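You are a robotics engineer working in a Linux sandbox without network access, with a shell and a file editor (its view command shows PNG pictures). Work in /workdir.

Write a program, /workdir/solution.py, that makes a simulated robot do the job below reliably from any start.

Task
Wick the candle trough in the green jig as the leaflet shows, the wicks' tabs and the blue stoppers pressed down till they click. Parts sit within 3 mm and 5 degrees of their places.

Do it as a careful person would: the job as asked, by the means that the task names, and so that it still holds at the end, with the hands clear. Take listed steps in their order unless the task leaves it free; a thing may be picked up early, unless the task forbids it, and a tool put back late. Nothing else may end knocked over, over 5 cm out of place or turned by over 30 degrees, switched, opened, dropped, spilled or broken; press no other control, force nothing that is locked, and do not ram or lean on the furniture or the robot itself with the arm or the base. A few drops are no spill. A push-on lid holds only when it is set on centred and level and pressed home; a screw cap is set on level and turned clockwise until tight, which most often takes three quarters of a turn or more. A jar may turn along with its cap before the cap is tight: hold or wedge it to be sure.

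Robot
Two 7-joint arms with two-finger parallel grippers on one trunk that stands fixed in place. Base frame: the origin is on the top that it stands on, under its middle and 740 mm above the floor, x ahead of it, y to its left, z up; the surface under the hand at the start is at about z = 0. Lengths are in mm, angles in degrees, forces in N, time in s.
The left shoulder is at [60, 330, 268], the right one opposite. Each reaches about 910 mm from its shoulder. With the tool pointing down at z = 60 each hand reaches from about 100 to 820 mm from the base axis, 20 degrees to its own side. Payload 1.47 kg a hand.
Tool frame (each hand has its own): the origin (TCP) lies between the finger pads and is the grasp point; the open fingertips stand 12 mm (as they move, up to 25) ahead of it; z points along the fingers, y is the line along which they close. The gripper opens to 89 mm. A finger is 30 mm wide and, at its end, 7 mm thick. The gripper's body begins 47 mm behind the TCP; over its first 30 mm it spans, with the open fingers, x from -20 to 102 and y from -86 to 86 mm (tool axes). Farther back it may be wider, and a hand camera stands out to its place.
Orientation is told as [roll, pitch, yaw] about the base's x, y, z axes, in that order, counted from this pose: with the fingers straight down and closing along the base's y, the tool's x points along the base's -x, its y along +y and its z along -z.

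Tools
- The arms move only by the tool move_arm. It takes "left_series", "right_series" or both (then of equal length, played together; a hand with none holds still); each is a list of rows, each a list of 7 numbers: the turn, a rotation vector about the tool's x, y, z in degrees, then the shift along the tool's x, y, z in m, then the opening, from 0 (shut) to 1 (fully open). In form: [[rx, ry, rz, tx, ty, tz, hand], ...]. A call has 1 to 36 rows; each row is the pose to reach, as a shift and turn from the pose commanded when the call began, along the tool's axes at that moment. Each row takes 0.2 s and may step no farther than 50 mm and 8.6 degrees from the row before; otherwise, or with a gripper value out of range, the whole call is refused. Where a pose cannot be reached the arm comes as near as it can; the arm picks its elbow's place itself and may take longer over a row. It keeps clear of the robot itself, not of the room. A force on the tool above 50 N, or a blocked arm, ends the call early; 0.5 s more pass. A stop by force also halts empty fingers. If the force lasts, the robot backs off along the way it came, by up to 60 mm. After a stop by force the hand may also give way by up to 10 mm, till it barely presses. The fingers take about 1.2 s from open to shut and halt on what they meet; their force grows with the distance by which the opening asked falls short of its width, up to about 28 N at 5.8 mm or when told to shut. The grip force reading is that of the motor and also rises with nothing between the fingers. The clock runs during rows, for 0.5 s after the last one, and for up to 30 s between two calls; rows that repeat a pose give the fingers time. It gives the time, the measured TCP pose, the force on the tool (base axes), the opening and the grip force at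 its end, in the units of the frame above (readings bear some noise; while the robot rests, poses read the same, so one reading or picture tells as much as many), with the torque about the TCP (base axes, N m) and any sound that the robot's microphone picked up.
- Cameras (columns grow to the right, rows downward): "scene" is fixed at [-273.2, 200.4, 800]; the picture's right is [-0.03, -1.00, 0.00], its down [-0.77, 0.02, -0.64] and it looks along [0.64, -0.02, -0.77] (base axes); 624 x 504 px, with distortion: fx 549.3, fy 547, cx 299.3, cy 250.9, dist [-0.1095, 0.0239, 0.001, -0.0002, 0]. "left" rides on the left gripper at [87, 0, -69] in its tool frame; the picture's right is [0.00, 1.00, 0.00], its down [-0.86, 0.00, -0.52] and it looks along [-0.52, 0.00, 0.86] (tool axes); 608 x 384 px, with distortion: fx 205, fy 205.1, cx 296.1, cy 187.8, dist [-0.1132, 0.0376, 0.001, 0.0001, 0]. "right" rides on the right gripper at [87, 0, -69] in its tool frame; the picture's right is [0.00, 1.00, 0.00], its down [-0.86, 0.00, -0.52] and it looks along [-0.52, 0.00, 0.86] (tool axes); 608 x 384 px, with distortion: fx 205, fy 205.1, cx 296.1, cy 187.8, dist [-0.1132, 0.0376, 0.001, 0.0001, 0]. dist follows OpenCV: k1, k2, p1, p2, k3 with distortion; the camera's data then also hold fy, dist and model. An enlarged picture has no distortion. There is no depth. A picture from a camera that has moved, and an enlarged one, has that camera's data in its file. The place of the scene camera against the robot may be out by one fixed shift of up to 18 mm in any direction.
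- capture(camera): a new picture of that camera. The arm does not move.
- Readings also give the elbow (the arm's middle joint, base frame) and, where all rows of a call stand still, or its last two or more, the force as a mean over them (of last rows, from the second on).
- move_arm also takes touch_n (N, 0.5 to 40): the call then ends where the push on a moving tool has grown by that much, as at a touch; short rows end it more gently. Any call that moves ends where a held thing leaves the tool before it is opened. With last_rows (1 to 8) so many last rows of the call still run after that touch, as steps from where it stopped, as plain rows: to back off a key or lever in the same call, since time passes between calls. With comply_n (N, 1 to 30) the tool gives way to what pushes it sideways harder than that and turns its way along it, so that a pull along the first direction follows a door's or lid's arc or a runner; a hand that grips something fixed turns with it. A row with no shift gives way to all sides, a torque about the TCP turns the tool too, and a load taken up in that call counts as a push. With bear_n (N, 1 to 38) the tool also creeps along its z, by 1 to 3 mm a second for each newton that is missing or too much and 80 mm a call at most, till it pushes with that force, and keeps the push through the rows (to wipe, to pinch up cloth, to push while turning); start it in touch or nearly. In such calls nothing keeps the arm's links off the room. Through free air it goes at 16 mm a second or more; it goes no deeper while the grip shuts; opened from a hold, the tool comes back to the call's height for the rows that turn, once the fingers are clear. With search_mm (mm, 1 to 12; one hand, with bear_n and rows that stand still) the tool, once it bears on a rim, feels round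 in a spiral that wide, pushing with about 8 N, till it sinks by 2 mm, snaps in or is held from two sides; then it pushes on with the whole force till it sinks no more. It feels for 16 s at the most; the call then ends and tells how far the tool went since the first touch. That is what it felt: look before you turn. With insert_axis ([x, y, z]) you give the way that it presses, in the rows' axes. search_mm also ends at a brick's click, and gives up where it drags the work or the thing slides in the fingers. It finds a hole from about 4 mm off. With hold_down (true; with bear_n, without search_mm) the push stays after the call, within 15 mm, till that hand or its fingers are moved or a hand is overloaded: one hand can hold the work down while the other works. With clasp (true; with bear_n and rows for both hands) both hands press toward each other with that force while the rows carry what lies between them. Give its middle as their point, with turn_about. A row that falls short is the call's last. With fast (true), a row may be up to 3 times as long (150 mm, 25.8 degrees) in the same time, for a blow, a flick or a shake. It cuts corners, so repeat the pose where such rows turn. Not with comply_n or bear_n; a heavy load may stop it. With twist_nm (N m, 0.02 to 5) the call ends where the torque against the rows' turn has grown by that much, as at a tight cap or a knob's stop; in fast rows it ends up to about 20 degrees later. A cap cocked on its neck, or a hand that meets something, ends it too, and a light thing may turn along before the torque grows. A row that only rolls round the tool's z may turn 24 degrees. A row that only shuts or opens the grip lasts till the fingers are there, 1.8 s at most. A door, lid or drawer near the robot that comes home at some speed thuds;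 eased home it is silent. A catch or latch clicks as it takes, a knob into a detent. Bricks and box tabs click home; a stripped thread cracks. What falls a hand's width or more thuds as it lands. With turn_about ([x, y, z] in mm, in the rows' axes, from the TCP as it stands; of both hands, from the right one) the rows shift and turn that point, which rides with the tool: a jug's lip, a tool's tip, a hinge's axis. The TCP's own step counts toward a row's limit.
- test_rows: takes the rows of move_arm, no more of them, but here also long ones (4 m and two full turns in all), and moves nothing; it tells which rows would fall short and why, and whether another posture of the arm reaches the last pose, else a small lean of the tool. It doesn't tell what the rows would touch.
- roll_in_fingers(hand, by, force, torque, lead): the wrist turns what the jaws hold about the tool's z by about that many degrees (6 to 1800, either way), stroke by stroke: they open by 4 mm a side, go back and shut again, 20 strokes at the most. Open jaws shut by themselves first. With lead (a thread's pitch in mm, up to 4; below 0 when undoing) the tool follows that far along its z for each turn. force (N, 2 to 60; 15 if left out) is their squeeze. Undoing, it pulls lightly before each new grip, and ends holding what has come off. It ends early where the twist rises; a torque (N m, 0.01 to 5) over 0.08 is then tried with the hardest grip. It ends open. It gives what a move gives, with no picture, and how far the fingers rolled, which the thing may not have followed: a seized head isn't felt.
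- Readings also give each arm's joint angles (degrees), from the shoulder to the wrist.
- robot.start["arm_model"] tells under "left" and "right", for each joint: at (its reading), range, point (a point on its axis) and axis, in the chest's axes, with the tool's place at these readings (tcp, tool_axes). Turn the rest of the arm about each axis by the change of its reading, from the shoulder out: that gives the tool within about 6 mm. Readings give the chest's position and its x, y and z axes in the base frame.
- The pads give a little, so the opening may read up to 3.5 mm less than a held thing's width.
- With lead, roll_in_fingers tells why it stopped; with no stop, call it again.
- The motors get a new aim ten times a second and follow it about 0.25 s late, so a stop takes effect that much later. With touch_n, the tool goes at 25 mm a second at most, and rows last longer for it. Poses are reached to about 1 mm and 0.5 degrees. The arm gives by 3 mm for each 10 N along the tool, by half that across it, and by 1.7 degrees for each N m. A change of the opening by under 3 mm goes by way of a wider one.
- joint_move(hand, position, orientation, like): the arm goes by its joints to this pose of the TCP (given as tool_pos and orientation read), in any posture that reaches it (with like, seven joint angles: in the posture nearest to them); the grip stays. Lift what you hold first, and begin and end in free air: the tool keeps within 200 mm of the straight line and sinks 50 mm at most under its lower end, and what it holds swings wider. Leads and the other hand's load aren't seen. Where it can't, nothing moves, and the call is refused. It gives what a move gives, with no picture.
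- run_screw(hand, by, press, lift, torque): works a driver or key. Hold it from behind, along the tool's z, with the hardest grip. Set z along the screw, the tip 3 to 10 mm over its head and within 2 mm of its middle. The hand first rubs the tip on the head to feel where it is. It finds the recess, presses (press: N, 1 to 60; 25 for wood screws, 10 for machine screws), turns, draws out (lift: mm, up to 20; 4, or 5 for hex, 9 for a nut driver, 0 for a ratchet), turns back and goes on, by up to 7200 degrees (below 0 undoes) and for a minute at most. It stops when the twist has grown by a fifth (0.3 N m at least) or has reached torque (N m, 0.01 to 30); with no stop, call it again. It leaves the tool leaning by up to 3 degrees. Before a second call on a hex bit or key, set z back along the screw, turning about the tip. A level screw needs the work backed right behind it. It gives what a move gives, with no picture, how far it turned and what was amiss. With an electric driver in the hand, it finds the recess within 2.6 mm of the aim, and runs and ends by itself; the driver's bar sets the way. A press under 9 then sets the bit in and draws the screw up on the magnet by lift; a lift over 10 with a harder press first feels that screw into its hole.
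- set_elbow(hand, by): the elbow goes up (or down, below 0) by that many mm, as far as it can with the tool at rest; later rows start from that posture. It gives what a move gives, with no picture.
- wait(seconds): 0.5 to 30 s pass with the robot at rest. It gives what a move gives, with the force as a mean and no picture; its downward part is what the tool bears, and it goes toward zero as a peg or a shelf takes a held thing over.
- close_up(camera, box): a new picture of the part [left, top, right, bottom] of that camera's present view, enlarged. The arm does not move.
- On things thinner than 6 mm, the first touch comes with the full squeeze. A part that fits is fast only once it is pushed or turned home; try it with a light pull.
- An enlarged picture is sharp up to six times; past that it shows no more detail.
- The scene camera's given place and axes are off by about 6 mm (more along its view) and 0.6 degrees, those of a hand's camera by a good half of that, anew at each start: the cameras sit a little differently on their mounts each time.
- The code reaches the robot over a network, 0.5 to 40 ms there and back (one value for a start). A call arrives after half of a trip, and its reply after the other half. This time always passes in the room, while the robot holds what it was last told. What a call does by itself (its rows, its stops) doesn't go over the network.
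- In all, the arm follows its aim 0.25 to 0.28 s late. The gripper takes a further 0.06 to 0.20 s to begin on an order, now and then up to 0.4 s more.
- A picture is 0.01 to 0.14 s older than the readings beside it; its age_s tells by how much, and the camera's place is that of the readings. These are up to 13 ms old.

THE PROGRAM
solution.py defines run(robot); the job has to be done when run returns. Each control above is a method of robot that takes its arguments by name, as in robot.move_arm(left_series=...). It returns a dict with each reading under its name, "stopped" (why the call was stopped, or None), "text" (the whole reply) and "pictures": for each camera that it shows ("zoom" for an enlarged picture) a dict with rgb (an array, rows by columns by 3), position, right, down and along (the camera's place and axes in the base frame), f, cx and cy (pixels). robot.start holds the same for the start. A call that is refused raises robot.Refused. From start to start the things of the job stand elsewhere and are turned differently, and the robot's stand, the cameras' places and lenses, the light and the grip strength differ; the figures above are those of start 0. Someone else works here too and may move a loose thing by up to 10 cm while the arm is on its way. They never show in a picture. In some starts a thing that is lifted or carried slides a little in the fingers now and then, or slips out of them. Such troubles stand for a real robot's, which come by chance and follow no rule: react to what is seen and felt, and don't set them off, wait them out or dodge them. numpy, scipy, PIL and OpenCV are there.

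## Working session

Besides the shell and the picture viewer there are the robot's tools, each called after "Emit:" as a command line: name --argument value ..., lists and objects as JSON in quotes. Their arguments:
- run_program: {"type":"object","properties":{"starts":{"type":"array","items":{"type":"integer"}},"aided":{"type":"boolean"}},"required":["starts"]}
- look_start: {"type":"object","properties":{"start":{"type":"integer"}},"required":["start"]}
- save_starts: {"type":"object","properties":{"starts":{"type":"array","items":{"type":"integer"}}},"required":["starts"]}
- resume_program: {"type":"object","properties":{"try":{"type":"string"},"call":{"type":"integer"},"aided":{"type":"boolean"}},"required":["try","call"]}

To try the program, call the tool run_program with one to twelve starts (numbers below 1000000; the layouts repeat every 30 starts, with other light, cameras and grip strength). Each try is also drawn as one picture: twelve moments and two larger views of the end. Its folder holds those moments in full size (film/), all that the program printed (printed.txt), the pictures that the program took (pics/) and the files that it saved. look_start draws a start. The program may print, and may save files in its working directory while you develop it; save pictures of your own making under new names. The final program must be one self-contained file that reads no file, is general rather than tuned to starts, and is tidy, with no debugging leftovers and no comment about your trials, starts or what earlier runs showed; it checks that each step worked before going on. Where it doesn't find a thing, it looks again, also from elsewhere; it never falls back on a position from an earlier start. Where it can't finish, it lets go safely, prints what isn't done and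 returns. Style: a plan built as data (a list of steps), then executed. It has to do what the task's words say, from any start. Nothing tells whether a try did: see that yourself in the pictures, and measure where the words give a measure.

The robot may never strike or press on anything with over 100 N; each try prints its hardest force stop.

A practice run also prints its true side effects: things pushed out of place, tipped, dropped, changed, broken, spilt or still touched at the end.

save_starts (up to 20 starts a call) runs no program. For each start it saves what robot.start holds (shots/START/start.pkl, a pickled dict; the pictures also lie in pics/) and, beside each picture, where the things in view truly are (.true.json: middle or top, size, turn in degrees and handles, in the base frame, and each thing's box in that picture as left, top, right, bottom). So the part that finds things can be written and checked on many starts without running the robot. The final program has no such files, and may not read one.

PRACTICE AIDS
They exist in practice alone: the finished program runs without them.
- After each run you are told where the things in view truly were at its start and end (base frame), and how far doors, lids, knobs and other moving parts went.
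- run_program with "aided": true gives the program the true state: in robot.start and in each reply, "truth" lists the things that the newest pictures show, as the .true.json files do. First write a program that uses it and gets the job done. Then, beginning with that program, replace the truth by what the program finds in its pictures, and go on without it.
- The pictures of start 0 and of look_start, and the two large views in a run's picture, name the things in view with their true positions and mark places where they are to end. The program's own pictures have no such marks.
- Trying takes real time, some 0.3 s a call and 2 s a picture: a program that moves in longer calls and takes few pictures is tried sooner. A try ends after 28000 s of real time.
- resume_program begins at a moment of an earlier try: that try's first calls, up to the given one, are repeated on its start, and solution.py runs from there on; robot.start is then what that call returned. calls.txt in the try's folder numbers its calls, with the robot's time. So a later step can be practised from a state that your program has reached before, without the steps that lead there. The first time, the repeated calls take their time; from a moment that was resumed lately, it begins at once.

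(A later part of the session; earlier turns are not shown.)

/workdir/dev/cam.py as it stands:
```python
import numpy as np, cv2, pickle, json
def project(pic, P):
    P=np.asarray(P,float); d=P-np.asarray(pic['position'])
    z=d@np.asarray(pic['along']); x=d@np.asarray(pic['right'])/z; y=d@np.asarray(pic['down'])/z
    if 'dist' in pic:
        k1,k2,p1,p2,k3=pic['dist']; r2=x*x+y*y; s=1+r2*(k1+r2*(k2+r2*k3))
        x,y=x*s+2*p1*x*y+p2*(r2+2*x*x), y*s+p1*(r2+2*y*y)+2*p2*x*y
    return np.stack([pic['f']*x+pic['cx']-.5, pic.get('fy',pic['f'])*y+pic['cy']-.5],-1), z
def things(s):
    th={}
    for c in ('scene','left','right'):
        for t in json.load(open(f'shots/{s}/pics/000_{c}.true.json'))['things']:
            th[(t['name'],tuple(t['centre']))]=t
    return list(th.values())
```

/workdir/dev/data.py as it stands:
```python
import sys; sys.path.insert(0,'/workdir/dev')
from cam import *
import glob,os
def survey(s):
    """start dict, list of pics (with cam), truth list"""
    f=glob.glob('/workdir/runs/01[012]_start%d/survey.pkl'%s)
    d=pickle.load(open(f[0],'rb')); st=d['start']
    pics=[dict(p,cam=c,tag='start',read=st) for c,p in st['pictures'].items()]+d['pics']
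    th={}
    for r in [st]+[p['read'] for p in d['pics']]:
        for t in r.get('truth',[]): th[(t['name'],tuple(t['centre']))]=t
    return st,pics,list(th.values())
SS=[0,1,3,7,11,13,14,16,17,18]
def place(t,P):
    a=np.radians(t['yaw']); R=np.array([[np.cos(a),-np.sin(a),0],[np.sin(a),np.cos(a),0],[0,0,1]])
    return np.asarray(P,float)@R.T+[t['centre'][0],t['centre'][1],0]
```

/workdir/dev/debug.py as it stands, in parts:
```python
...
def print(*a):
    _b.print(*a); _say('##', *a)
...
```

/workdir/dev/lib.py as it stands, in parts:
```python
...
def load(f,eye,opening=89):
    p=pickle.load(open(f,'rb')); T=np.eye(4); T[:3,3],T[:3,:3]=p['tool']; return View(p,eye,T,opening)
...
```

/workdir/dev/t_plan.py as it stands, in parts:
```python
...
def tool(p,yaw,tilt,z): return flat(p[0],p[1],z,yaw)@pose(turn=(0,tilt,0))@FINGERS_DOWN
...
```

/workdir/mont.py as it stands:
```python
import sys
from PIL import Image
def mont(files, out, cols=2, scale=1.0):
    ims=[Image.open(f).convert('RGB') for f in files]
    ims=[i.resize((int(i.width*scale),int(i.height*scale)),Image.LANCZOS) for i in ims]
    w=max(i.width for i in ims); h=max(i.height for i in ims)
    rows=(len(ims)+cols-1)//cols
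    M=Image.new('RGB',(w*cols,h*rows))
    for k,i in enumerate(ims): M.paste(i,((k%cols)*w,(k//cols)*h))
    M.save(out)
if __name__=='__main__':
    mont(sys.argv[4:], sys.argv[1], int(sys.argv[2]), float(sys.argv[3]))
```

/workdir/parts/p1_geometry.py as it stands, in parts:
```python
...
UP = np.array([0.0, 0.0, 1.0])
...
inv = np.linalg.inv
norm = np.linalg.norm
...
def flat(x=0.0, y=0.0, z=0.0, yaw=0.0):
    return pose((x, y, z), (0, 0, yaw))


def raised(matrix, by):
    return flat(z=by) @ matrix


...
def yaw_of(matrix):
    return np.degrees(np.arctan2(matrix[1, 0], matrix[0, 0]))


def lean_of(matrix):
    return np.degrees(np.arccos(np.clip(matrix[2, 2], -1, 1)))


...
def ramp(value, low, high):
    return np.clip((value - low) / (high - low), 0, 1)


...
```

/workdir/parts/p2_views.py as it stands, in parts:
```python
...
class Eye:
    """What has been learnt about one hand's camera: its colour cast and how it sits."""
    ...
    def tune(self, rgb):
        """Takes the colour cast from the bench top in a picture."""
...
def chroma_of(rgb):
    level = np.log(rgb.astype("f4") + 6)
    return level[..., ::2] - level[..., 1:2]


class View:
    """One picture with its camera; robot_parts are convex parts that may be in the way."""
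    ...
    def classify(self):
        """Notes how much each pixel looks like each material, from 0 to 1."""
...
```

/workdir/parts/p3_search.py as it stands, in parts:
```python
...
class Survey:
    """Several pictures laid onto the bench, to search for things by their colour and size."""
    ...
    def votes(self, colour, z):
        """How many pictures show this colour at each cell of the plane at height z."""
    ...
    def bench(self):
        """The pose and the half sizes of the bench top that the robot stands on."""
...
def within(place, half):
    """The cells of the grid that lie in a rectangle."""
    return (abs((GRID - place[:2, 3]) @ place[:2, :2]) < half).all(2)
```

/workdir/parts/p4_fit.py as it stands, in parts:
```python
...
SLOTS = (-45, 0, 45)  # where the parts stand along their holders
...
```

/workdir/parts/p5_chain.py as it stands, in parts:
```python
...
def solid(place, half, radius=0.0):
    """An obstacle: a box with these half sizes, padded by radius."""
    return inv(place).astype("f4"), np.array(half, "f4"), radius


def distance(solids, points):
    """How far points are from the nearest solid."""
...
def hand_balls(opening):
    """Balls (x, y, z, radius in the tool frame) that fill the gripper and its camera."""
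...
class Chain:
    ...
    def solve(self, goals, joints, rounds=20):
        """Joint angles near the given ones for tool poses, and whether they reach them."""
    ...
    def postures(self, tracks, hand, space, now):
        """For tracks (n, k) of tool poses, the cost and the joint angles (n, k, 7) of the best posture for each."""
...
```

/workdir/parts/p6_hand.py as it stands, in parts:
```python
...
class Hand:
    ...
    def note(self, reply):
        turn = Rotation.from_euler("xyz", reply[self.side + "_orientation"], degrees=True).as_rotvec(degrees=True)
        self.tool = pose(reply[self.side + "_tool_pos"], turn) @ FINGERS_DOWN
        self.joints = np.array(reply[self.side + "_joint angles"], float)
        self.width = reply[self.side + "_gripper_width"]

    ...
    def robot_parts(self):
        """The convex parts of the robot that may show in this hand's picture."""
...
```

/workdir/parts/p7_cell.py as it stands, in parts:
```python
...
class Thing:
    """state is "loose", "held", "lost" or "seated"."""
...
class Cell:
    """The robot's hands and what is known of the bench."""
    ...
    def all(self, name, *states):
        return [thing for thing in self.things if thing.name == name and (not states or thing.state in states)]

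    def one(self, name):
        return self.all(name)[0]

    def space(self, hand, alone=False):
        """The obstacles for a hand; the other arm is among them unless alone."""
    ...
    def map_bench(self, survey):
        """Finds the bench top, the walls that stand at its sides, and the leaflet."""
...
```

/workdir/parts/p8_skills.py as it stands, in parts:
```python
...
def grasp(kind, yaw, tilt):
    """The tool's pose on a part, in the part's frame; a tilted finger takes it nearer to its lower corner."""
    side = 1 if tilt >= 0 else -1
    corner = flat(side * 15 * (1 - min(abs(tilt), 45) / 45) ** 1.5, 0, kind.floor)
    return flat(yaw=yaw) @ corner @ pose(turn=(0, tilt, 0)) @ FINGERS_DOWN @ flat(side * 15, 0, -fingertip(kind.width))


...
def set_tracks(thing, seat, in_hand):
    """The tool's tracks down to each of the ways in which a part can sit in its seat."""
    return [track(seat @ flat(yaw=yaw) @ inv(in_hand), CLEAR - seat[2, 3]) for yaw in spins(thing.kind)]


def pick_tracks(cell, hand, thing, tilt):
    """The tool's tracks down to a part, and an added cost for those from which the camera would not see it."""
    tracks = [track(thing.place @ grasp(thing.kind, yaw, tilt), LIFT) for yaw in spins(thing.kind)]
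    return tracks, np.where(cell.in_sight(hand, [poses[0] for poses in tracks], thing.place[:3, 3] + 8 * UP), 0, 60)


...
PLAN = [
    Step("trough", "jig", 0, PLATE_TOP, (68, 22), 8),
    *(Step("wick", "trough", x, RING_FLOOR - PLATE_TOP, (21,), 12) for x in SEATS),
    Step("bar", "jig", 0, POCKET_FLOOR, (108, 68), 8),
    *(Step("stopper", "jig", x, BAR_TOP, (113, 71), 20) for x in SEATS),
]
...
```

View /workdir/v/a.png

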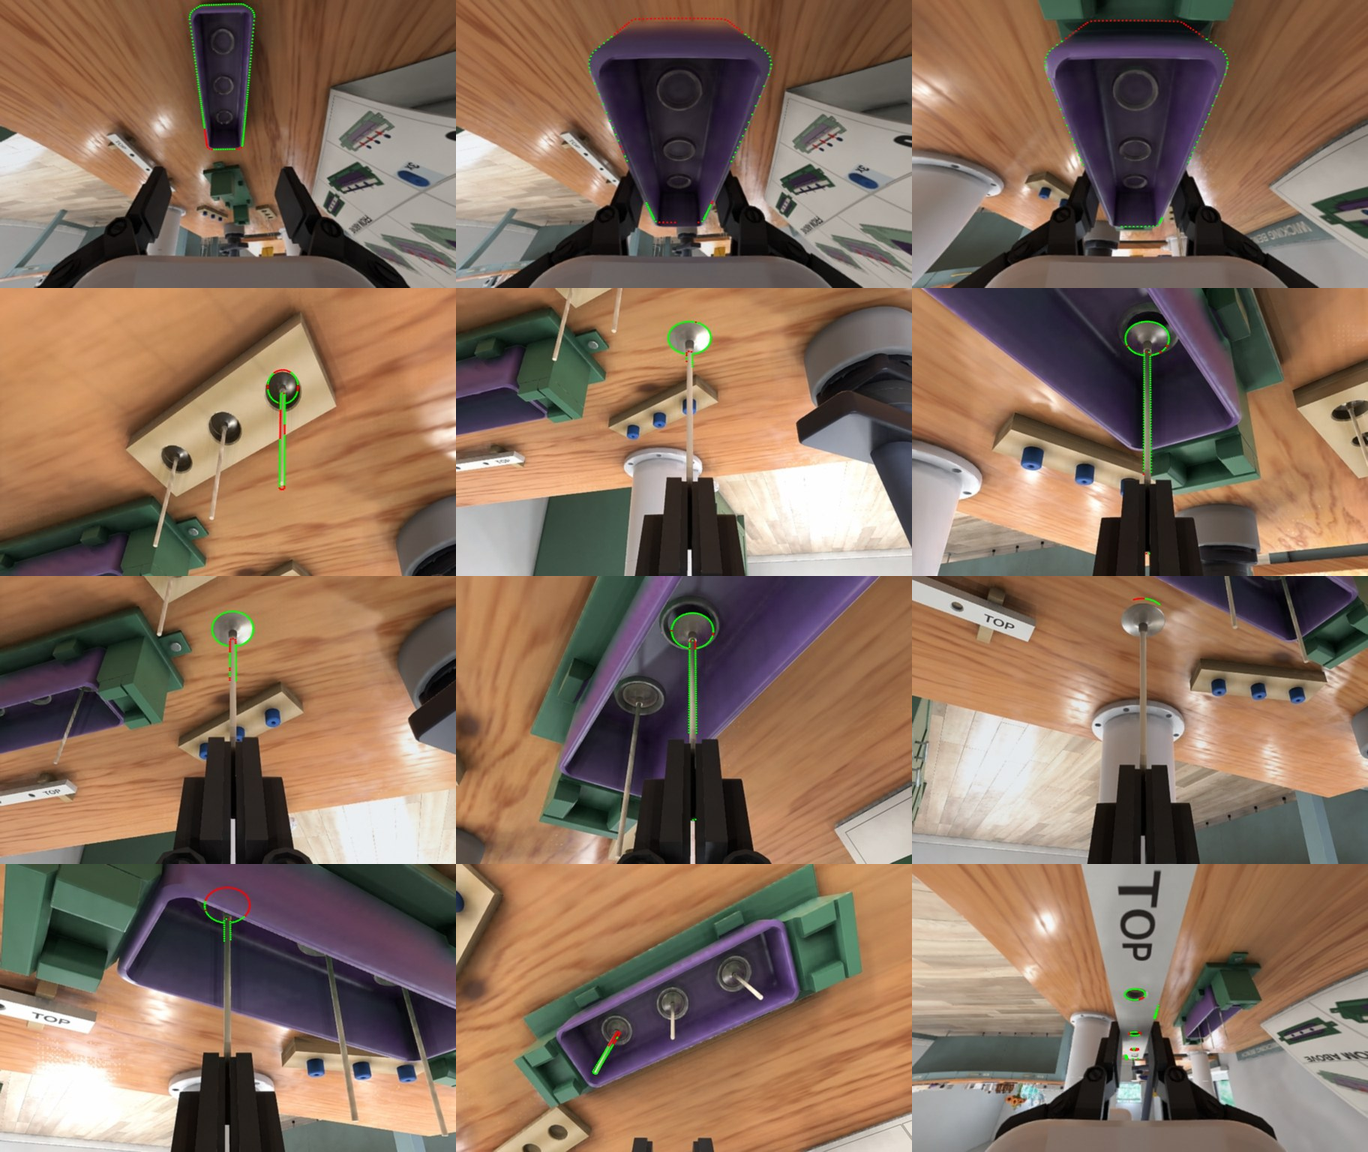

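```bash
cd /workdir && cat dev/t_plan.py; python - <<'E'
import sys; sys.path.insert(0,'dev')
from data import *
st,pics,th=survey(0)
for t in th: print(t)
import json
print(open('shots/5/pics/'+sorted(os.listdir('shots/5/pics'))[0]).read()[:100] if 0 else sorted(os.listdir('shots/5/pics')))
E
```

```text
import sys,time; sys.path.insert(0,'dev')
from data import survey,SS
import pickle
exec(''.join(open('parts/'+f).read() for f in ('p1_geometry.py','p5_chain.py')))
C=pickle.load(open('dev/coarse.pkl','rb'))
def tool(p,yaw,tilt,z): return flat(p[0],p[1],z,yaw)@pose(turn=(0,tilt,0))@FINGERS_DOWN
for s in SS:
    st,pics,T=survey(s); B,half,out=C[s]; get=lambda n:[o[2] for o in out if o[0]==n][0]
    J=get('jig'); L=get('leaflet')
    sol=[solid(L@pose((0,-96,0),(55,0,0))@flat(0,162,-75),(210,162,75))]
    # walls: back and left end
    fw=L[:3,1]; ax=np.argmax(abs(fw@B[:3,:2])); sg=np.sign(fw@B[:3,ax]); n=B[:3,ax]*sg; l=np.cross(UP,n)
    for d,h in((n,half[ax]),(l,half[1-ax])): sol.append(solid(flat(*(B[:3,3]+d*(h+500))[:2],yaw=np.degrees(np.arctan2(d[1],d[0]))),(500,3000,3000)))
    ch={h:Chain(st,h) for h in('left','right')}; t0=time.time()
    def best(p,yaws,z,op,lift):
        r={}
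        for h,c in ch.items():
            r[h]={}
            for tilt in (0,-15,15,-30,30,-45,45):
                tr=np.array([[raised(tool(p,y,tilt,z),b) for b in (lift,lift/2,0)] for y in yaws])
                cost,q=c.postures(tr,hand_balls(op),sol,c.home); r[h][tilt]=cost.min()
        return r
    def comb(a,b):
        return ' '.join('%s:%s'%(h[0],min(((round(min(a[h][t]+b[h][t],999)+abs(t)),t) for t in a[h]))) for h in ch)
    Y=np.arange(0,360,30); jy=[yaw_of(J),yaw_of(J)+180]; line=[]
    for nm,z,op in(('candle trough',42,80),('centring bar',33,45)):
        t=[t for t in T if t['name']==nm][0]
        line.append(nm[-3:]+' '+comb(best(t['centre'],[t['yaw'],t['yaw']+180],z,op,130),best(J[:3,3],jy,z+30,op,110)))
    for nm,z,z2,op in(('trough wick',100,111,25),('wick stopper',40,92,32)):
        jg=best(min((moved(J,(x,0,0)) for x in(-54,54)),key=norm),Y,z2,op,90)
        t=min([t for t in T if t['name']==nm],key=lambda t:norm(t['centre']))
        line.append(nm[-4:]+' '+comb(best(t['centre'],Y,z,op,110),jg))
    print(s,' | '.join(line),'%.0fs'%(time.time()-t0),flush=True)
{'name': 'candle trough', 'centre': [565.0, 360.0, 23.0], 'size': [180.0, 56.0, 46.0], 'yaw': -95.0, 'tilt': 0, 'foot_top_z': [0.0, 46.0]}
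{'name': 'centring bar', 'centre': [376.0, 417.0, 16.0], 'size': [230.0, 22.0, 8.0], 'yaw': -140.0, 'tilt': 0, 'foot_top_z': [12.0, 20.0]}
{'name': 'trough wick', 'centre': [160.0, 1.0, 51.0], 'size': [19.0, 19.0, 90.0], 'yaw': -109.0, 'tilt': 0, 'foot_top_z': [6.0, 97.0]}
{'name': 'wick stopper', 'centre': [147.0, 175.0, 18.0], 'size': [15.0, 15.0, 18.0], 'yaw': -130.0, 'tilt': 0, 'foot_top_z': [9.0, 27.0]}
{'name': 'trough wick', 'centre': [146.0, -41.0, 51.0], 'size': [19.0, 19.0, 90.0], 'yaw': -109.0, 'tilt': 0, 'foot_top_z': [6.0, 97.0]}
{'name': 'wick stopper', 'centre': [117.0, 142.0, 18.0], 'size': [15.0, 15.0, 18.0], 'yaw': -130.0, 'tilt': 0, 'foot_top_z': [9.0, 27.0]}
{'name': 'trough wick', 'centre': [131.0, -84.0, 51.0], 'size': [19.0, 19.0, 90.0], 'yaw': -109.0, 'tilt': 0, 'foot_top_z': [6.0, 97.0]}
{'name': 'wick stopper', 'centre': [87.0, 109.0, 18.0], 'size': [15.0, 15.0, 18.0], 'yaw': -130.0, 'tilt': 0, 'foot_top_z': [9.0, 27.0]}
{'name': 'leaflet', 'centre': [429.0, -7.0, 133.0], 'size': [420.0, 193.0, 265.0], 'yaw': -138.0, 'tilt': 0, 'foot_top_z': [0.0, 265.0]}
{'name': 'bar rest', 'centre': [368.0, 427.0, 6.0], 'size': [172.0, 60.0, 12.0], 'yaw': -140.0, 'tilt': 0, 'foot_top_z': [0.0, 12.0]}
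{'name': 'wick holder', 'centre': [146.0, -41.0, 7.0], 'size': [140.0, 48.0, 14.0], 'yaw': -109.0, 'tilt': 0, 'foot_top_z': [0.0, 14.0]}
{'name': 'stopper holder', 'centre': [117.0, 142.0, 7.0], 'size': [140.0, 40.0, 14.0], 'yaw': -132.0, 'tilt': 0, 'foot_top_z': [0.0, 14.0]}
['000_left.json', '000_left.png', '000_left.true.json', '000_right.json', '000_right.png', '000_right.true.json', '000_scene.json', '000_scene.png', '000_scene.true.json']
```

```bash
cd /workdir && cat > dev/full.py <<'E'
import sys,time,pickle,glob,os
sys.path.insert(0,'/workdir/dev')
import data as _data
exec(''.join(open(f).read() for f in sorted(glob.glob('/workdir/parts/p*.py'))))
np.set_printoptions(suppress=True,precision=2,linewidth=190)
def show(T): return '%s yaw %.2f lean %.2f'%(T[:3,3],yaw_of(T),lean_of(T))
class Fake:
    Refused=KeyError
    def __init__(s,start): s.start=start
_C=pickle.load(open('/workdir/dev/coarse.pkl','rb'))
def mkcell(s):
    st,pics,T=_data.survey(s); B,half,out=_C[s]; get=lambda n:[o[2] for o in out if o[0]==n][0]
    cell=Cell(Fake(st)); cell.bench,cell.half=B,half
    tr=lambda n,z=0:[flat(*t['centre'][:2],z,t['yaw']) for t in T if t['name']==n][0]
    L=tr('leaflet'); L0=get('leaflet')
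    if L[:3,1]@L0[:3,1]<0: L=L@flat(yaw=180)
    cell.things=[Thing('leaflet',L),Thing('jig',get('jig')),Thing('trough',tr('candle trough')),Thing('bar',tr('centring bar',12))]
    for name,h in(('wick',6),('stopper',14)):
        H=Thing(name+' holder',tr(name+' holder')); cell.things+=[H]+[Thing(name,H.place@flat(x,0,h),H) for x in SLOTS]
    fw=L[:3,1]; ax=np.argmax(abs(fw@B[:3,:2])); sg=np.sign(fw@B[:3,ax]); n=B[:3,ax]*sg; l=np.cross(UP,n)
    for d,h in((n,half[ax]),(l,half[1-ax])): cell.walls.append(solid(flat(*(B[:3,3]+d*(h+500))[:2],yaw=np.degrees(np.arctan2(d[1],d[0]))),(500,3000,3000)))
    return cell
def getview(R,n,fix=None):
    pic,cast,f,parts=pickle.load(open('%s/v%03d.pkl'%(R,n),'rb')); e=Eye(); e.cast=cast; e.fix=f if fix is None else fix
    return View(dict(pic,rgb=cv2.imdecode(pic['rgb'],1)),e,parts)
def getfit(R,n):
    d=pickle.load(open('%s/f%03d.pkl'%(R,n),'rb')); d['V']=[getview(R,k,f) for k,f in zip(d['views'],d['fix'])]; return d
def tile(ims,cols,name='a'):
    h=max(i.shape[0] for i in ims); w=max(i.shape[1] for i in ims)
    ims=[np.pad(i,((0,h-i.shape[0]),(0,w-i.shape[1]),(0,0))) for i in ims]; ims+=[ims[0]*0]*(-len(ims)%cols)
    cv2.imwrite('/workdir/v/%s.png'%name,np.vstack([np.hstack(ims[i:i+cols]) for i in range(0,len(ims),cols)]))
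E
cat > dev/t_cost.py <<'E'
exec(open('/workdir/dev/full.py').read())
for s in map(int,sys.argv[1:]):
    cell=mkcell(s); J=cell.one('jig').place
    print('start',s,'jig',show(J))
    for step in PLAN:
        th=cell.all(step.part,'loose')[0]; seat=cell.one(step.base).place@flat(step.x,0,step.z); line=[]
        for hand in cell.hands:
            sp=cell.space(hand,True)
            for tilt in (0,-15,15,-30,30):
                tr,ex=pick_tracks(cell,hand,th,tilt)
                a=(hand.chain.postures(np.array(tr),hand_balls(th.kind.opening),sp,None)[0]+ex).min()
                b=hand.chain.postures(np.array(set_tracks(th,seat,inv(grasp(th.kind,0,tilt)))),hand_balls(th.kind.release),sp,None)[0].min()
                line.append('%3.0f+%-3.0f'%(a,b))
            line.append('|')
        print('%-8s'%step.part,' '.join(line),flush=True)
        th.place,th.state=seat,'seated'
E
time python dev/t_cost.py 0 3
```

```text
start 0 jig [328. 204.   0.] yaw 44.00 lean 0.00
trough     0+4     1+1     1+1     1+inf   2+1   | inf+0   inf+0   inf+0   inf+inf inf+8   |
wick       1+3     0+0     1+1     2+0     1+1   |   0+0     1+0     1+0     1+0     1+1   |
wick       0+0     1+0     1+1     0+0     1+1   |   1+0     1+0     1+0     1+1     1+1   |
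wick       0+0     0+0     1+1     0+0     2+1   |   8+0     2+1     1+0     4+1     1+1   |
bar        0+inf   0+inf   6+inf   0+5     6+5   | inf+inf inf+inf inf+inf   1+8     1+12  |
stopper  inf+9    16+3    16+3     2+2     6+3   |   6+5     3+2     4+2     2+2     3+3   |
stopper   33+6    12+3    11+3     2+2     6+2   |   6+5     3+2     4+2     3+3     3+3   |
stopper   25+5    21+3    21+3    24+2    15+2   |   8+4     3+3     5+2     3+3     3+3   |
start 3 jig [328. 200.   0.] yaw 44.00 lean 0.00
trough     0+3     1+1     1+1     1+inf   2+1   | inf+0   inf+0   inf+0   inf+inf inf+8   |
wick       0+2     0+0     1+1     1+0     1+1   |   0+0     0+0     1+0     0+0     1+1   |
wick       0+0     0+0     1+1     1+0     2+1   |   1+0     0+0     1+0     1+1     1+1   |
wick       3+0     5+0     5+1     8+0     8+1   |   6+0     6+0     6+0     8+1     8+1   |
bar        0+inf   0+inf   7+inf   0+5     4+5   | inf+inf inf+inf inf+inf inf+9   inf+12  |
stopper   21+9     7+3     9+3     2+2     4+3   |   6+5     3+2     4+2     3+2     4+3   |
stopper   21+6     7+3     9+3    10+2     4+2   |   6+5     3+2     4+2     3+3     4+3   |
stopper   38+5    27+3    27+3    17+2    17+3   |  25+4     3+3    12+2     3+3     3+3   |
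real	0m24.168s
user	0m23.948s
sys	0m0.276s
```

```bash
cd /workdir && cat > /tmp/a.py <<'E'
exec(open('/workdir/dev/full.py').read())
R='runs/012_start5'
st=pickle.load(open('shots/5/start.pkl','rb'))
cell=Cell(Fake(st))
views=[getview(R,n) for n in (3,4,5,6)]
for k,h in enumerate(cell.hands):
    e=Eye(); e.tune(np.vstack([views[k].rgb,views[k+2].rgb])); views[k].eye=views[k+2].eye=e; print(e.cast)
for v in views: v.classify()
cell.map_bench(Survey(views))
print(show(cell.bench),cell.half,show(cell.one('leaflet').place))
for w in cell.walls: print(show(inv(w[0])),w[1])
tile([np.clip(v.rgb,0,255).astype('u1')[:,:,::-1] for v in views],2)
E
python /tmp/a.py; grep -i -E "leaflet|start" runs/012_start5/printed.txt | head; cat shots/5/pics/000_scene.true.json | python -c "
import json,sys
d=json.load(sys.stdin)
for t in (d if isinstance(d,list) else d['things']): print({k:t[k] for k in t if k in ('name','centre','yaw')})"
```

```text
[ 0.01 -0.02]
[ 0.03 -0.03]
[354. 172.   0.] yaw 45.00 lean 0.00 [633.33 412.71] [608.  28.   0.] yaw -132.00 lean 0.00
[1155.38  973.38    0.  ] yaw 45.00 lean 0.00 [ 500. 3000. 3000.]
[-291.38  817.38    0.  ] yaw 135.00 lean 0.00 [ 500. 3000. 3000.]
[-447.38 -629.38    0.  ] yaw -135.00 lean 0.00 [ 500. 3000. 3000.]
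[ 999.38 -473.38    0.  ] yaw -45.00 lean 0.00 [ 500. 3000. 3000.]
{'name': 'candle trough', 'centre': [606.0, 388.0, 23.0], 'yaw': -150.0}
{'name': 'centring bar', 'centre': [354.0, 448.0, 16.0], 'yaw': -136.0}
{'name': 'trough wick', 'centre': [255.0, 25.0, 51.0], 'yaw': -124.0}
{'name': 'wick stopper', 'centre': [148.0, 216.0, 18.0], 'yaw': -112.0}
{'name': 'trough wick', 'centre': [231.0, -12.0, 51.0], 'yaw': -124.0}
{'name': 'wick stopper', 'centre': [130.0, 175.0, 18.0], 'yaw': -112.0}
{'name': 'trough wick', 'centre': [206.0, -50.0, 51.0], 'yaw': -124.0}
{'name': 'wick stopper', 'centre': [112.0, 134.0, 18.0], 'yaw': -112.0}
{'name': 'leaflet', 'centre': [610.0, 29.0, 133.0], 'yaw': -132.0}
{'name': 'bar rest', 'centre': [345.0, 458.0, 6.0], 'yaw': -136.0}
{'name': 'wick holder', 'centre': [231.0, -12.0, 7.0], 'yaw': -124.0}
{'name': 'stopper holder', 'centre': [130.0, 175.0, 7.0], 'yaw': -114.0}
```

View /workdir/v/a.png

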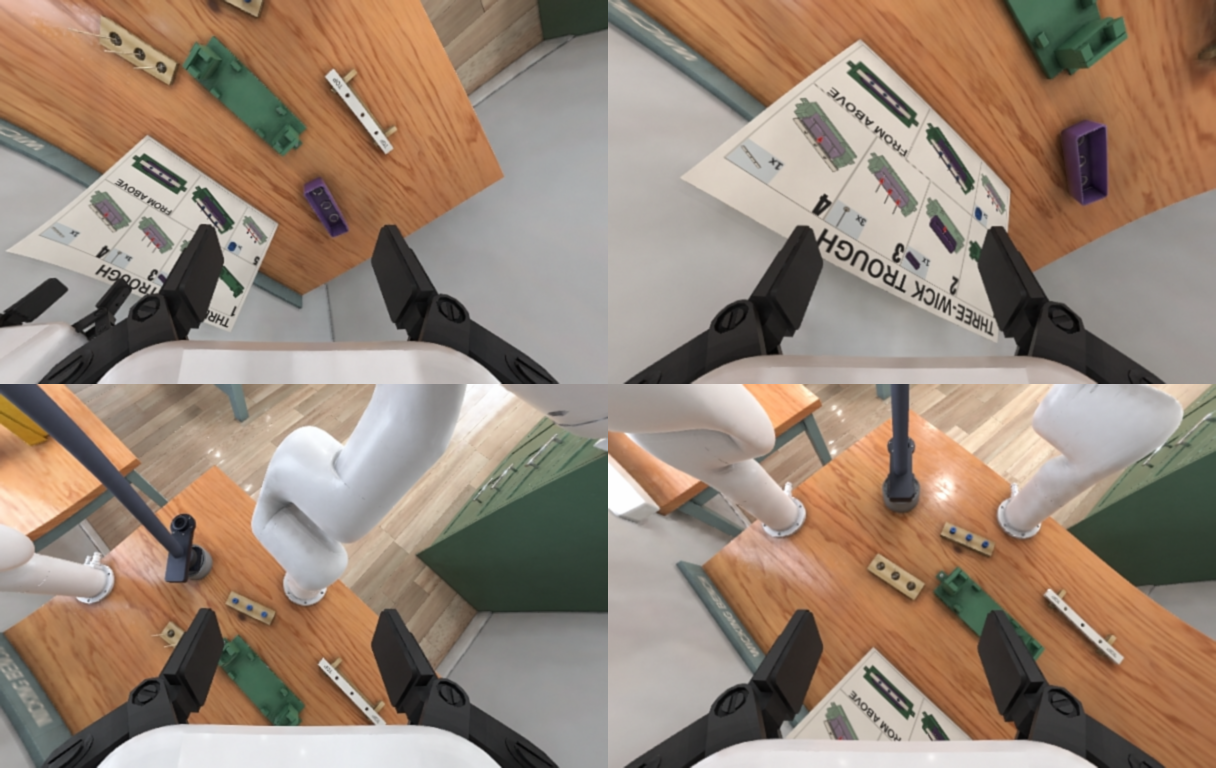

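```bash
cd /workdir && cat dev/t_search.py | head -20; cat > /tmp/a.py <<'E'
exec(open('/workdir/dev/full.py').read())
def views_of(s):
    st,pics,T=_data.survey(s); cell=Cell(Fake(st)); V=[]
    for p in pics:
        if p['tag']=='start' or p['cam']=='scene': continue
        for h in cell.hands: h.note(p['read'])
        h=cell.hands[p['cam']=='right']; V.append(View(p,h.eye,h.robot_parts()))
    return cell,V,pics
cell,V,pics=views_of(0); print([(p['cam'],p['tag']) for p in pics])
E
python /tmp/a.py
```

```text
import sys,time; sys.path.insert(0,'dev')
from data import survey,SS
import pickle
exec(''.join(open('parts/'+f).read() for f in ('p1_geometry.py','p2_views.py','p3_search.py')))
res={}
for s in [int(a) for a in sys.argv[1:]] or SS:
    st,pics,T=survey(s); t0=time.time()
    eyes={c:Eye(np.vstack([p['rgb'] for p in pics if p['cam']==c and p['tag']!='start'])) for c in('left','right')}
    V=[View(p,eyes[p['cam']],None,89) for p in pics if p['cam']!='scene' and p['tag']!='start']
    S=Survey(V); B,half=S.bench()
    loc=abs((GRID-B[:2,3])@B[:2,:2]); ins=lambda m:(loc<half-m).all(2)
    (sc,L),=S.find(PATTERNS['leaflet'],ins(70),turns=360)
    S.open=[1-v.cover([moved(L,np.vstack([box((-212,212),(-97,97),(0,)),box((-212,212),(93,),(268,))]))]) for v in V]
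    out=[('leaflet',sc,L)]
    for n in('jig','trough','bar','holder'):
        for sc,P in S.find(PATTERNS[n],ins(20),2+(n=='holder')): out.append((n,sc,P))
    line='%d bench %s %s %.0f %.1fs'%(s,B[:2,3].round(),(2*half).round(),yaw_of(B),time.time()-t0)
    for n,sc,P in out:
        c=[t for t in T if n in t['name'] and t['name'] not in('trough wick','bar rest')]
        if c:Traceback (most recent call last):
  File "/tmp/a.py", line 9, in <module>
    cell,V,pics=views_of(0); print([(p['cam'],p['tag']) for p in pics])
                ~~~~~~~~^^^
  File "/tmp/a.py", line 6, in views_of
    for h in cell.hands: h.note(p['read'])
                         ~~~~~~^^^^^^^^^^^
  File "<string>", line 634, in note
KeyError: 'left_orientation'
```

```bash
cd /workdir && python - <<'E'
import sys; sys.path.insert(0,'dev')
from data import *
st,pics,T=survey(1)
for p in pics: print(p['cam'],p['tag'],[k for k in p if k not in('rgb',)],list(p['read'].keys())[:8])
E
grep -n "def run" -A28 runs/011_start1/solution.py | head -60
```

```text
scene start ['position', 'right', 'down', 'along', 'f', 'cx', 'cy', 'fy', 'dist', 'model', 'age_s', 'cam', 'tag', 'read'] ['stopped', 'text', 'time_s', 'left_tool_pos', 'left_orientation', 'left_force', 'left_moment', 'left_gripper_width']
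right start ['position', 'right', 'down', 'along', 'f', 'cx', 'cy', 'fy', 'dist', 'model', 'age_s', 'cam', 'tag', 'read'] ['stopped', 'text', 'time_s', 'left_tool_pos', 'left_orientation', 'left_force', 'left_moment', 'left_gripper_width']
left start ['position', 'right', 'down', 'along', 'f', 'cx', 'cy', 'fy', 'dist', 'model', 'age_s', 'cam', 'tag', 'read'] ['stopped', 'text', 'time_s', 'left_tool_pos', 'left_orientation', 'left_force', 'left_moment', 'left_gripper_width']
left up ['position', 'right', 'down', 'along', 'f', 'cx', 'cy', 'fy', 'dist', 'model', 'age_s', 'cam', 'tag', 'read'] ['stopped', 'text', 'taken', 'truth']
right up ['position', 'right', 'down', 'along', 'f', 'cx', 'cy', 'fy', 'dist', 'model', 'age_s', 'cam', 'tag', 'read'] ['stopped', 'text', 'taken', 'truth']
scene up ['position', 'right', 'down', 'along', 'f', 'cx', 'cy', 'fy', 'dist', 'model', 'age_s', 'cam', 'tag', 'read'] ['stopped', 'text', 'taken', 'truth']
left pitch ['position', 'right', 'down', 'along', 'f', 'cx', 'cy', 'fy', 'dist', 'model', 'age_s', 'cam', 'tag', 'read'] ['stopped', 'text', 'taken', 'truth']
right pitch ['position', 'right', 'down', 'along', 'f', 'cx', 'cy', 'fy', 'dist', 'model', 'age_s', 'cam', 'tag', 'read'] ['stopped', 'text', 'taken', 'truth']
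scene pitch ['position', 'right', 'down', 'along', 'f', 'cx', 'cy', 'fy', 'dist', 'model', 'age_s', 'cam', 'tag', 'read'] ['stopped', 'text', 'taken', 'truth']
110:def run(robot):
111-    robot.start0 = robot.start
112-    out = {'start': robot.start, 'pics': []}
113-    A = {h: Arm(robot, h) for h in ('left','right')}
114-    def shoot(tag):
115-        for c in ('left','right','scene'):
116-            r = robot.capture(camera=c); p = dict(r['pictures'][c]); p['cam']=c; p['tag']=tag
117-            p['read'] = {k:v for k,v in r.items() if k not in ('pictures',)}
118-            out['pics'].append(p)
119-    up = [[0,0,0,0,0,-0.02*k,1] for k in range(1,4)]
120-    r = robot.move_arm(left_series=up, right_series=up)
121-    shoot('up')
122-    rows=[]
123-    for k in range(1,9):
124-        a=45*k/8; R=Rot.from_rotvec([0,a,0],degrees=True).as_matrix()
125-        t=R@np.array([0,0,246.])-np.array([0,0,246.])
126-        rows.append([0,a,0,*map(float,t/1000),1])
127-    r = robot.move_arm(left_series=rows, right_series=rows)
128-    print([r[h+k] for h in ('left','right') for k in ('_tool_pos','_orientation','_joint angles')], r['stopped'])
129-    shoot('pitch')
130-    pickle.dump(out, open('survey.pkl','wb'))
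```

```bash
cd /workdir && cat >> dev/full.py <<'E'
def survey_views(s):
    st,pics,T=_data.survey(s); cell=Cell(Fake(st)); V=[]
    for tag in('up','pitch'):
        P={p['cam']:p for p in pics if p['tag']==tag}
        for h in cell.hands:
            h.tool=View(P[h.side],h.eye).mount@inv(h.mount); h.joints=h.chain.solve(h.tool[None],h.joints[None],30)[0][0]
        V+=[View(P[h.side],h.eye,h.robot_parts()) for h in cell.hands]
    for h in cell.hands: h.eye.tune(np.vstack([v.rgb for v in V if v.eye is h.eye]))
    for v in V: v.classify()
    return cell,V,T
E
cat > /tmp/a.py <<'E'
exec(open('/workdir/dev/full.py').read())
for s in _data.SS:
    cell,V,T=survey_views(s)
    for v in V:
        c=chroma_of(v.rgb)-v.eye.cast; g=np.log(v.rgb[...,1]+6); 
        v.colours['w']=c[...,0]-c[...,1]; v.colours['tex']=abs(cv2.GaussianBlur(g,(0,0),1)-cv2.GaussianBlur(g,(0,0),3))
        v.colours['plain']=v.colours['grey']*ramp(-v.colours['w'],-0.12,-0.06)
    S=Survey(V); B,half=S.bench(); seen=S.votes(None,0); line=[]
    W=mkcell(s).walls
    for turn,(ahead,across) in zip((0,90,180,270),(half,half[::-1])*2):
        e=B@flat(yaw=turn)@flat(ahead); m=within(e@flat(110),(80,across)); k=m&(seen>0.5)
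        real=distance(W,(e@flat(110))[None,:3,3])[0]<0
        line.append('%s seen%.1f w%5.2f tex%.3f pl%.2f'%('WALL' if real else 'open',k.sum()/m.sum(),np.median((S.votes('w',0)/(seen+1e-6))[k]),np.median((S.votes('tex',0)/(seen+1e-6))[k]),S.votes('plain',0)[m].sum()/seen[m].sum()))
    print('%2d'%s,' | '.join(sorted(line)))
E
python /tmp/a.py
```

```text
 0 WALL seen0.9 w-0.02 tex0.002 pl1.00 | WALL seen1.0 w-0.00 tex0.013 pl0.92 | open seen0.8 w 0.13 tex0.017 pl0.29 | open seen1.0 w 0.18 tex0.012 pl0.22
 1 WALL seen0.9 w-0.01 tex0.003 pl0.96 | WALL seen1.0 w 0.04 tex0.037 pl0.80 | open seen1.0 w 0.16 tex0.021 pl0.41 | open seen1.0 w 0.21 tex0.013 pl0.17
 3 WALL seen0.8 w-0.01 tex0.002 pl1.00 | WALL seen1.0 w 0.01 tex0.032 pl0.97 | open seen0.8 w 0.20 tex0.018 pl0.29 | open seen1.0 w 0.19 tex0.011 pl0.25Traceback (most recent call last):
  File "/tmp/a.py", line 9, in <module>
    W=mkcell(s).walls
      ~~~~~~^^^
  File "<string>", line 19, in mkcell
  File "<string>", line 14, in <lambda>
IndexError: list index out of range
```

```bash
cd /workdir && python - <<'E'
import re
s=open('dev/full.py').read()
s=s.replace("""    tr=lambda n,z=0:[flat(*t['centre'][:2],z,t['yaw']) for t in T if t['name']==n][0]
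""","""    def tr(n,z=0):
        c=[flat(*t['centre'][:2],z,t['yaw']) for t in T if t['name']==n]
        if c: return c[0]
        if n.endswith('holder'):
            P=np.array([t['centre'][:2] for t in T if t['name']==('trough wick' if n[0]=='w' else 'wick stopper')]); return min([o[2] for o in out if o[0]=='holder'],key=lambda H:norm(H[:2,3]-P.mean(0)))
        return raised(get(n.split()[-1]),z)
""")
open('dev/full.py','w').write(s)
E
python /tmp/a.py
```

```text
 0 WALL seen0.9 w-0.02 tex0.002 pl1.00 | WALL seen1.0 w-0.00 tex0.013 pl0.92 | open seen0.8 w 0.13 tex0.017 pl0.29 | open seen1.0 w 0.18 tex0.012 pl0.22
 1 WALL seen0.9 w-0.01 tex0.003 pl0.96 | WALL seen1.0 w 0.04 tex0.037 pl0.80 | open seen1.0 w 0.16 tex0.021 pl0.41 | open seen1.0 w 0.21 tex0.013 pl0.17
 3 WALL seen0.8 w-0.01 tex0.002 pl1.00 | WALL seen1.0 w 0.01 tex0.032 pl0.97 | open seen0.8 w 0.20 tex0.018 pl0.29 | open seen1.0 w 0.19 tex0.011 pl0.25
 7 WALL seen0.9 w-0.01 tex0.002 pl1.00 | WALL seen1.0 w 0.01 tex0.024 pl0.96 | open seen0.8 w 0.21 tex0.021 pl0.26 | open seen0.9 w 0.16 tex0.015 pl0.22
11 WALL seen0.9 w-0.02 tex0.002 pl1.00 | WALL seen1.0 w 0.02 tex0.013 pl0.93 | open seen0.9 w 0.09 tex0.016 pl0.32 | open seen1.0 w 0.18 tex0.011 pl0.23
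13 WALL seen0.8 w-0.00 tex0.004 pl0.94 | WALL seen1.0 w 0.03 tex0.025 pl0.89 | open seen1.0 w 0.10 tex0.020 pl0.43 | open seen1.0 w 0.21 tex0.013 pl0.24
14 WALL seen1.0 w-0.00 tex0.010 pl0.97 | WALL seen1.0 w-0.01 tex0.002 pl1.00 | open seen0.9 w 0.10 tex0.019 pl0.35 | open seen1.0 w 0.18 tex0.012 pl0.25
16 WALL seen0.9 w-0.01 tex0.002 pl1.00 | WALL seen1.0 w-0.00 tex0.009 pl0.96 | open seen0.9 w 0.08 tex0.024 pl0.33 | open seen1.0 w 0.17 tex0.014 pl0.22
17 WALL seen0.9 w-0.01 tex0.002 pl1.00 | WALL seen1.0 w 0.03 tex0.023 pl0.93 | open seen1.0 w 0.15 tex0.014 pl0.22 | open seen1.0 w 0.22 tex0.015 pl0.33
18 WALL seen1.0 w 0.01 tex0.050 pl0.97 | WALL seen1.0 w-0.02 tex0.002 pl1.00 | open seen0.8 w 0.22 tex0.017 pl0.37 | open seen0.9 w 0.14 tex0.019 pl0.18
```

```bash
cd /workdir && R=runs/012_start5; python mont.py v/a.png 2 1 $R/f009_0.jpg $R/f015_0.jpg $R/f021_0.jpg $R/f008_1.jpg
```

```text
(no output)
```

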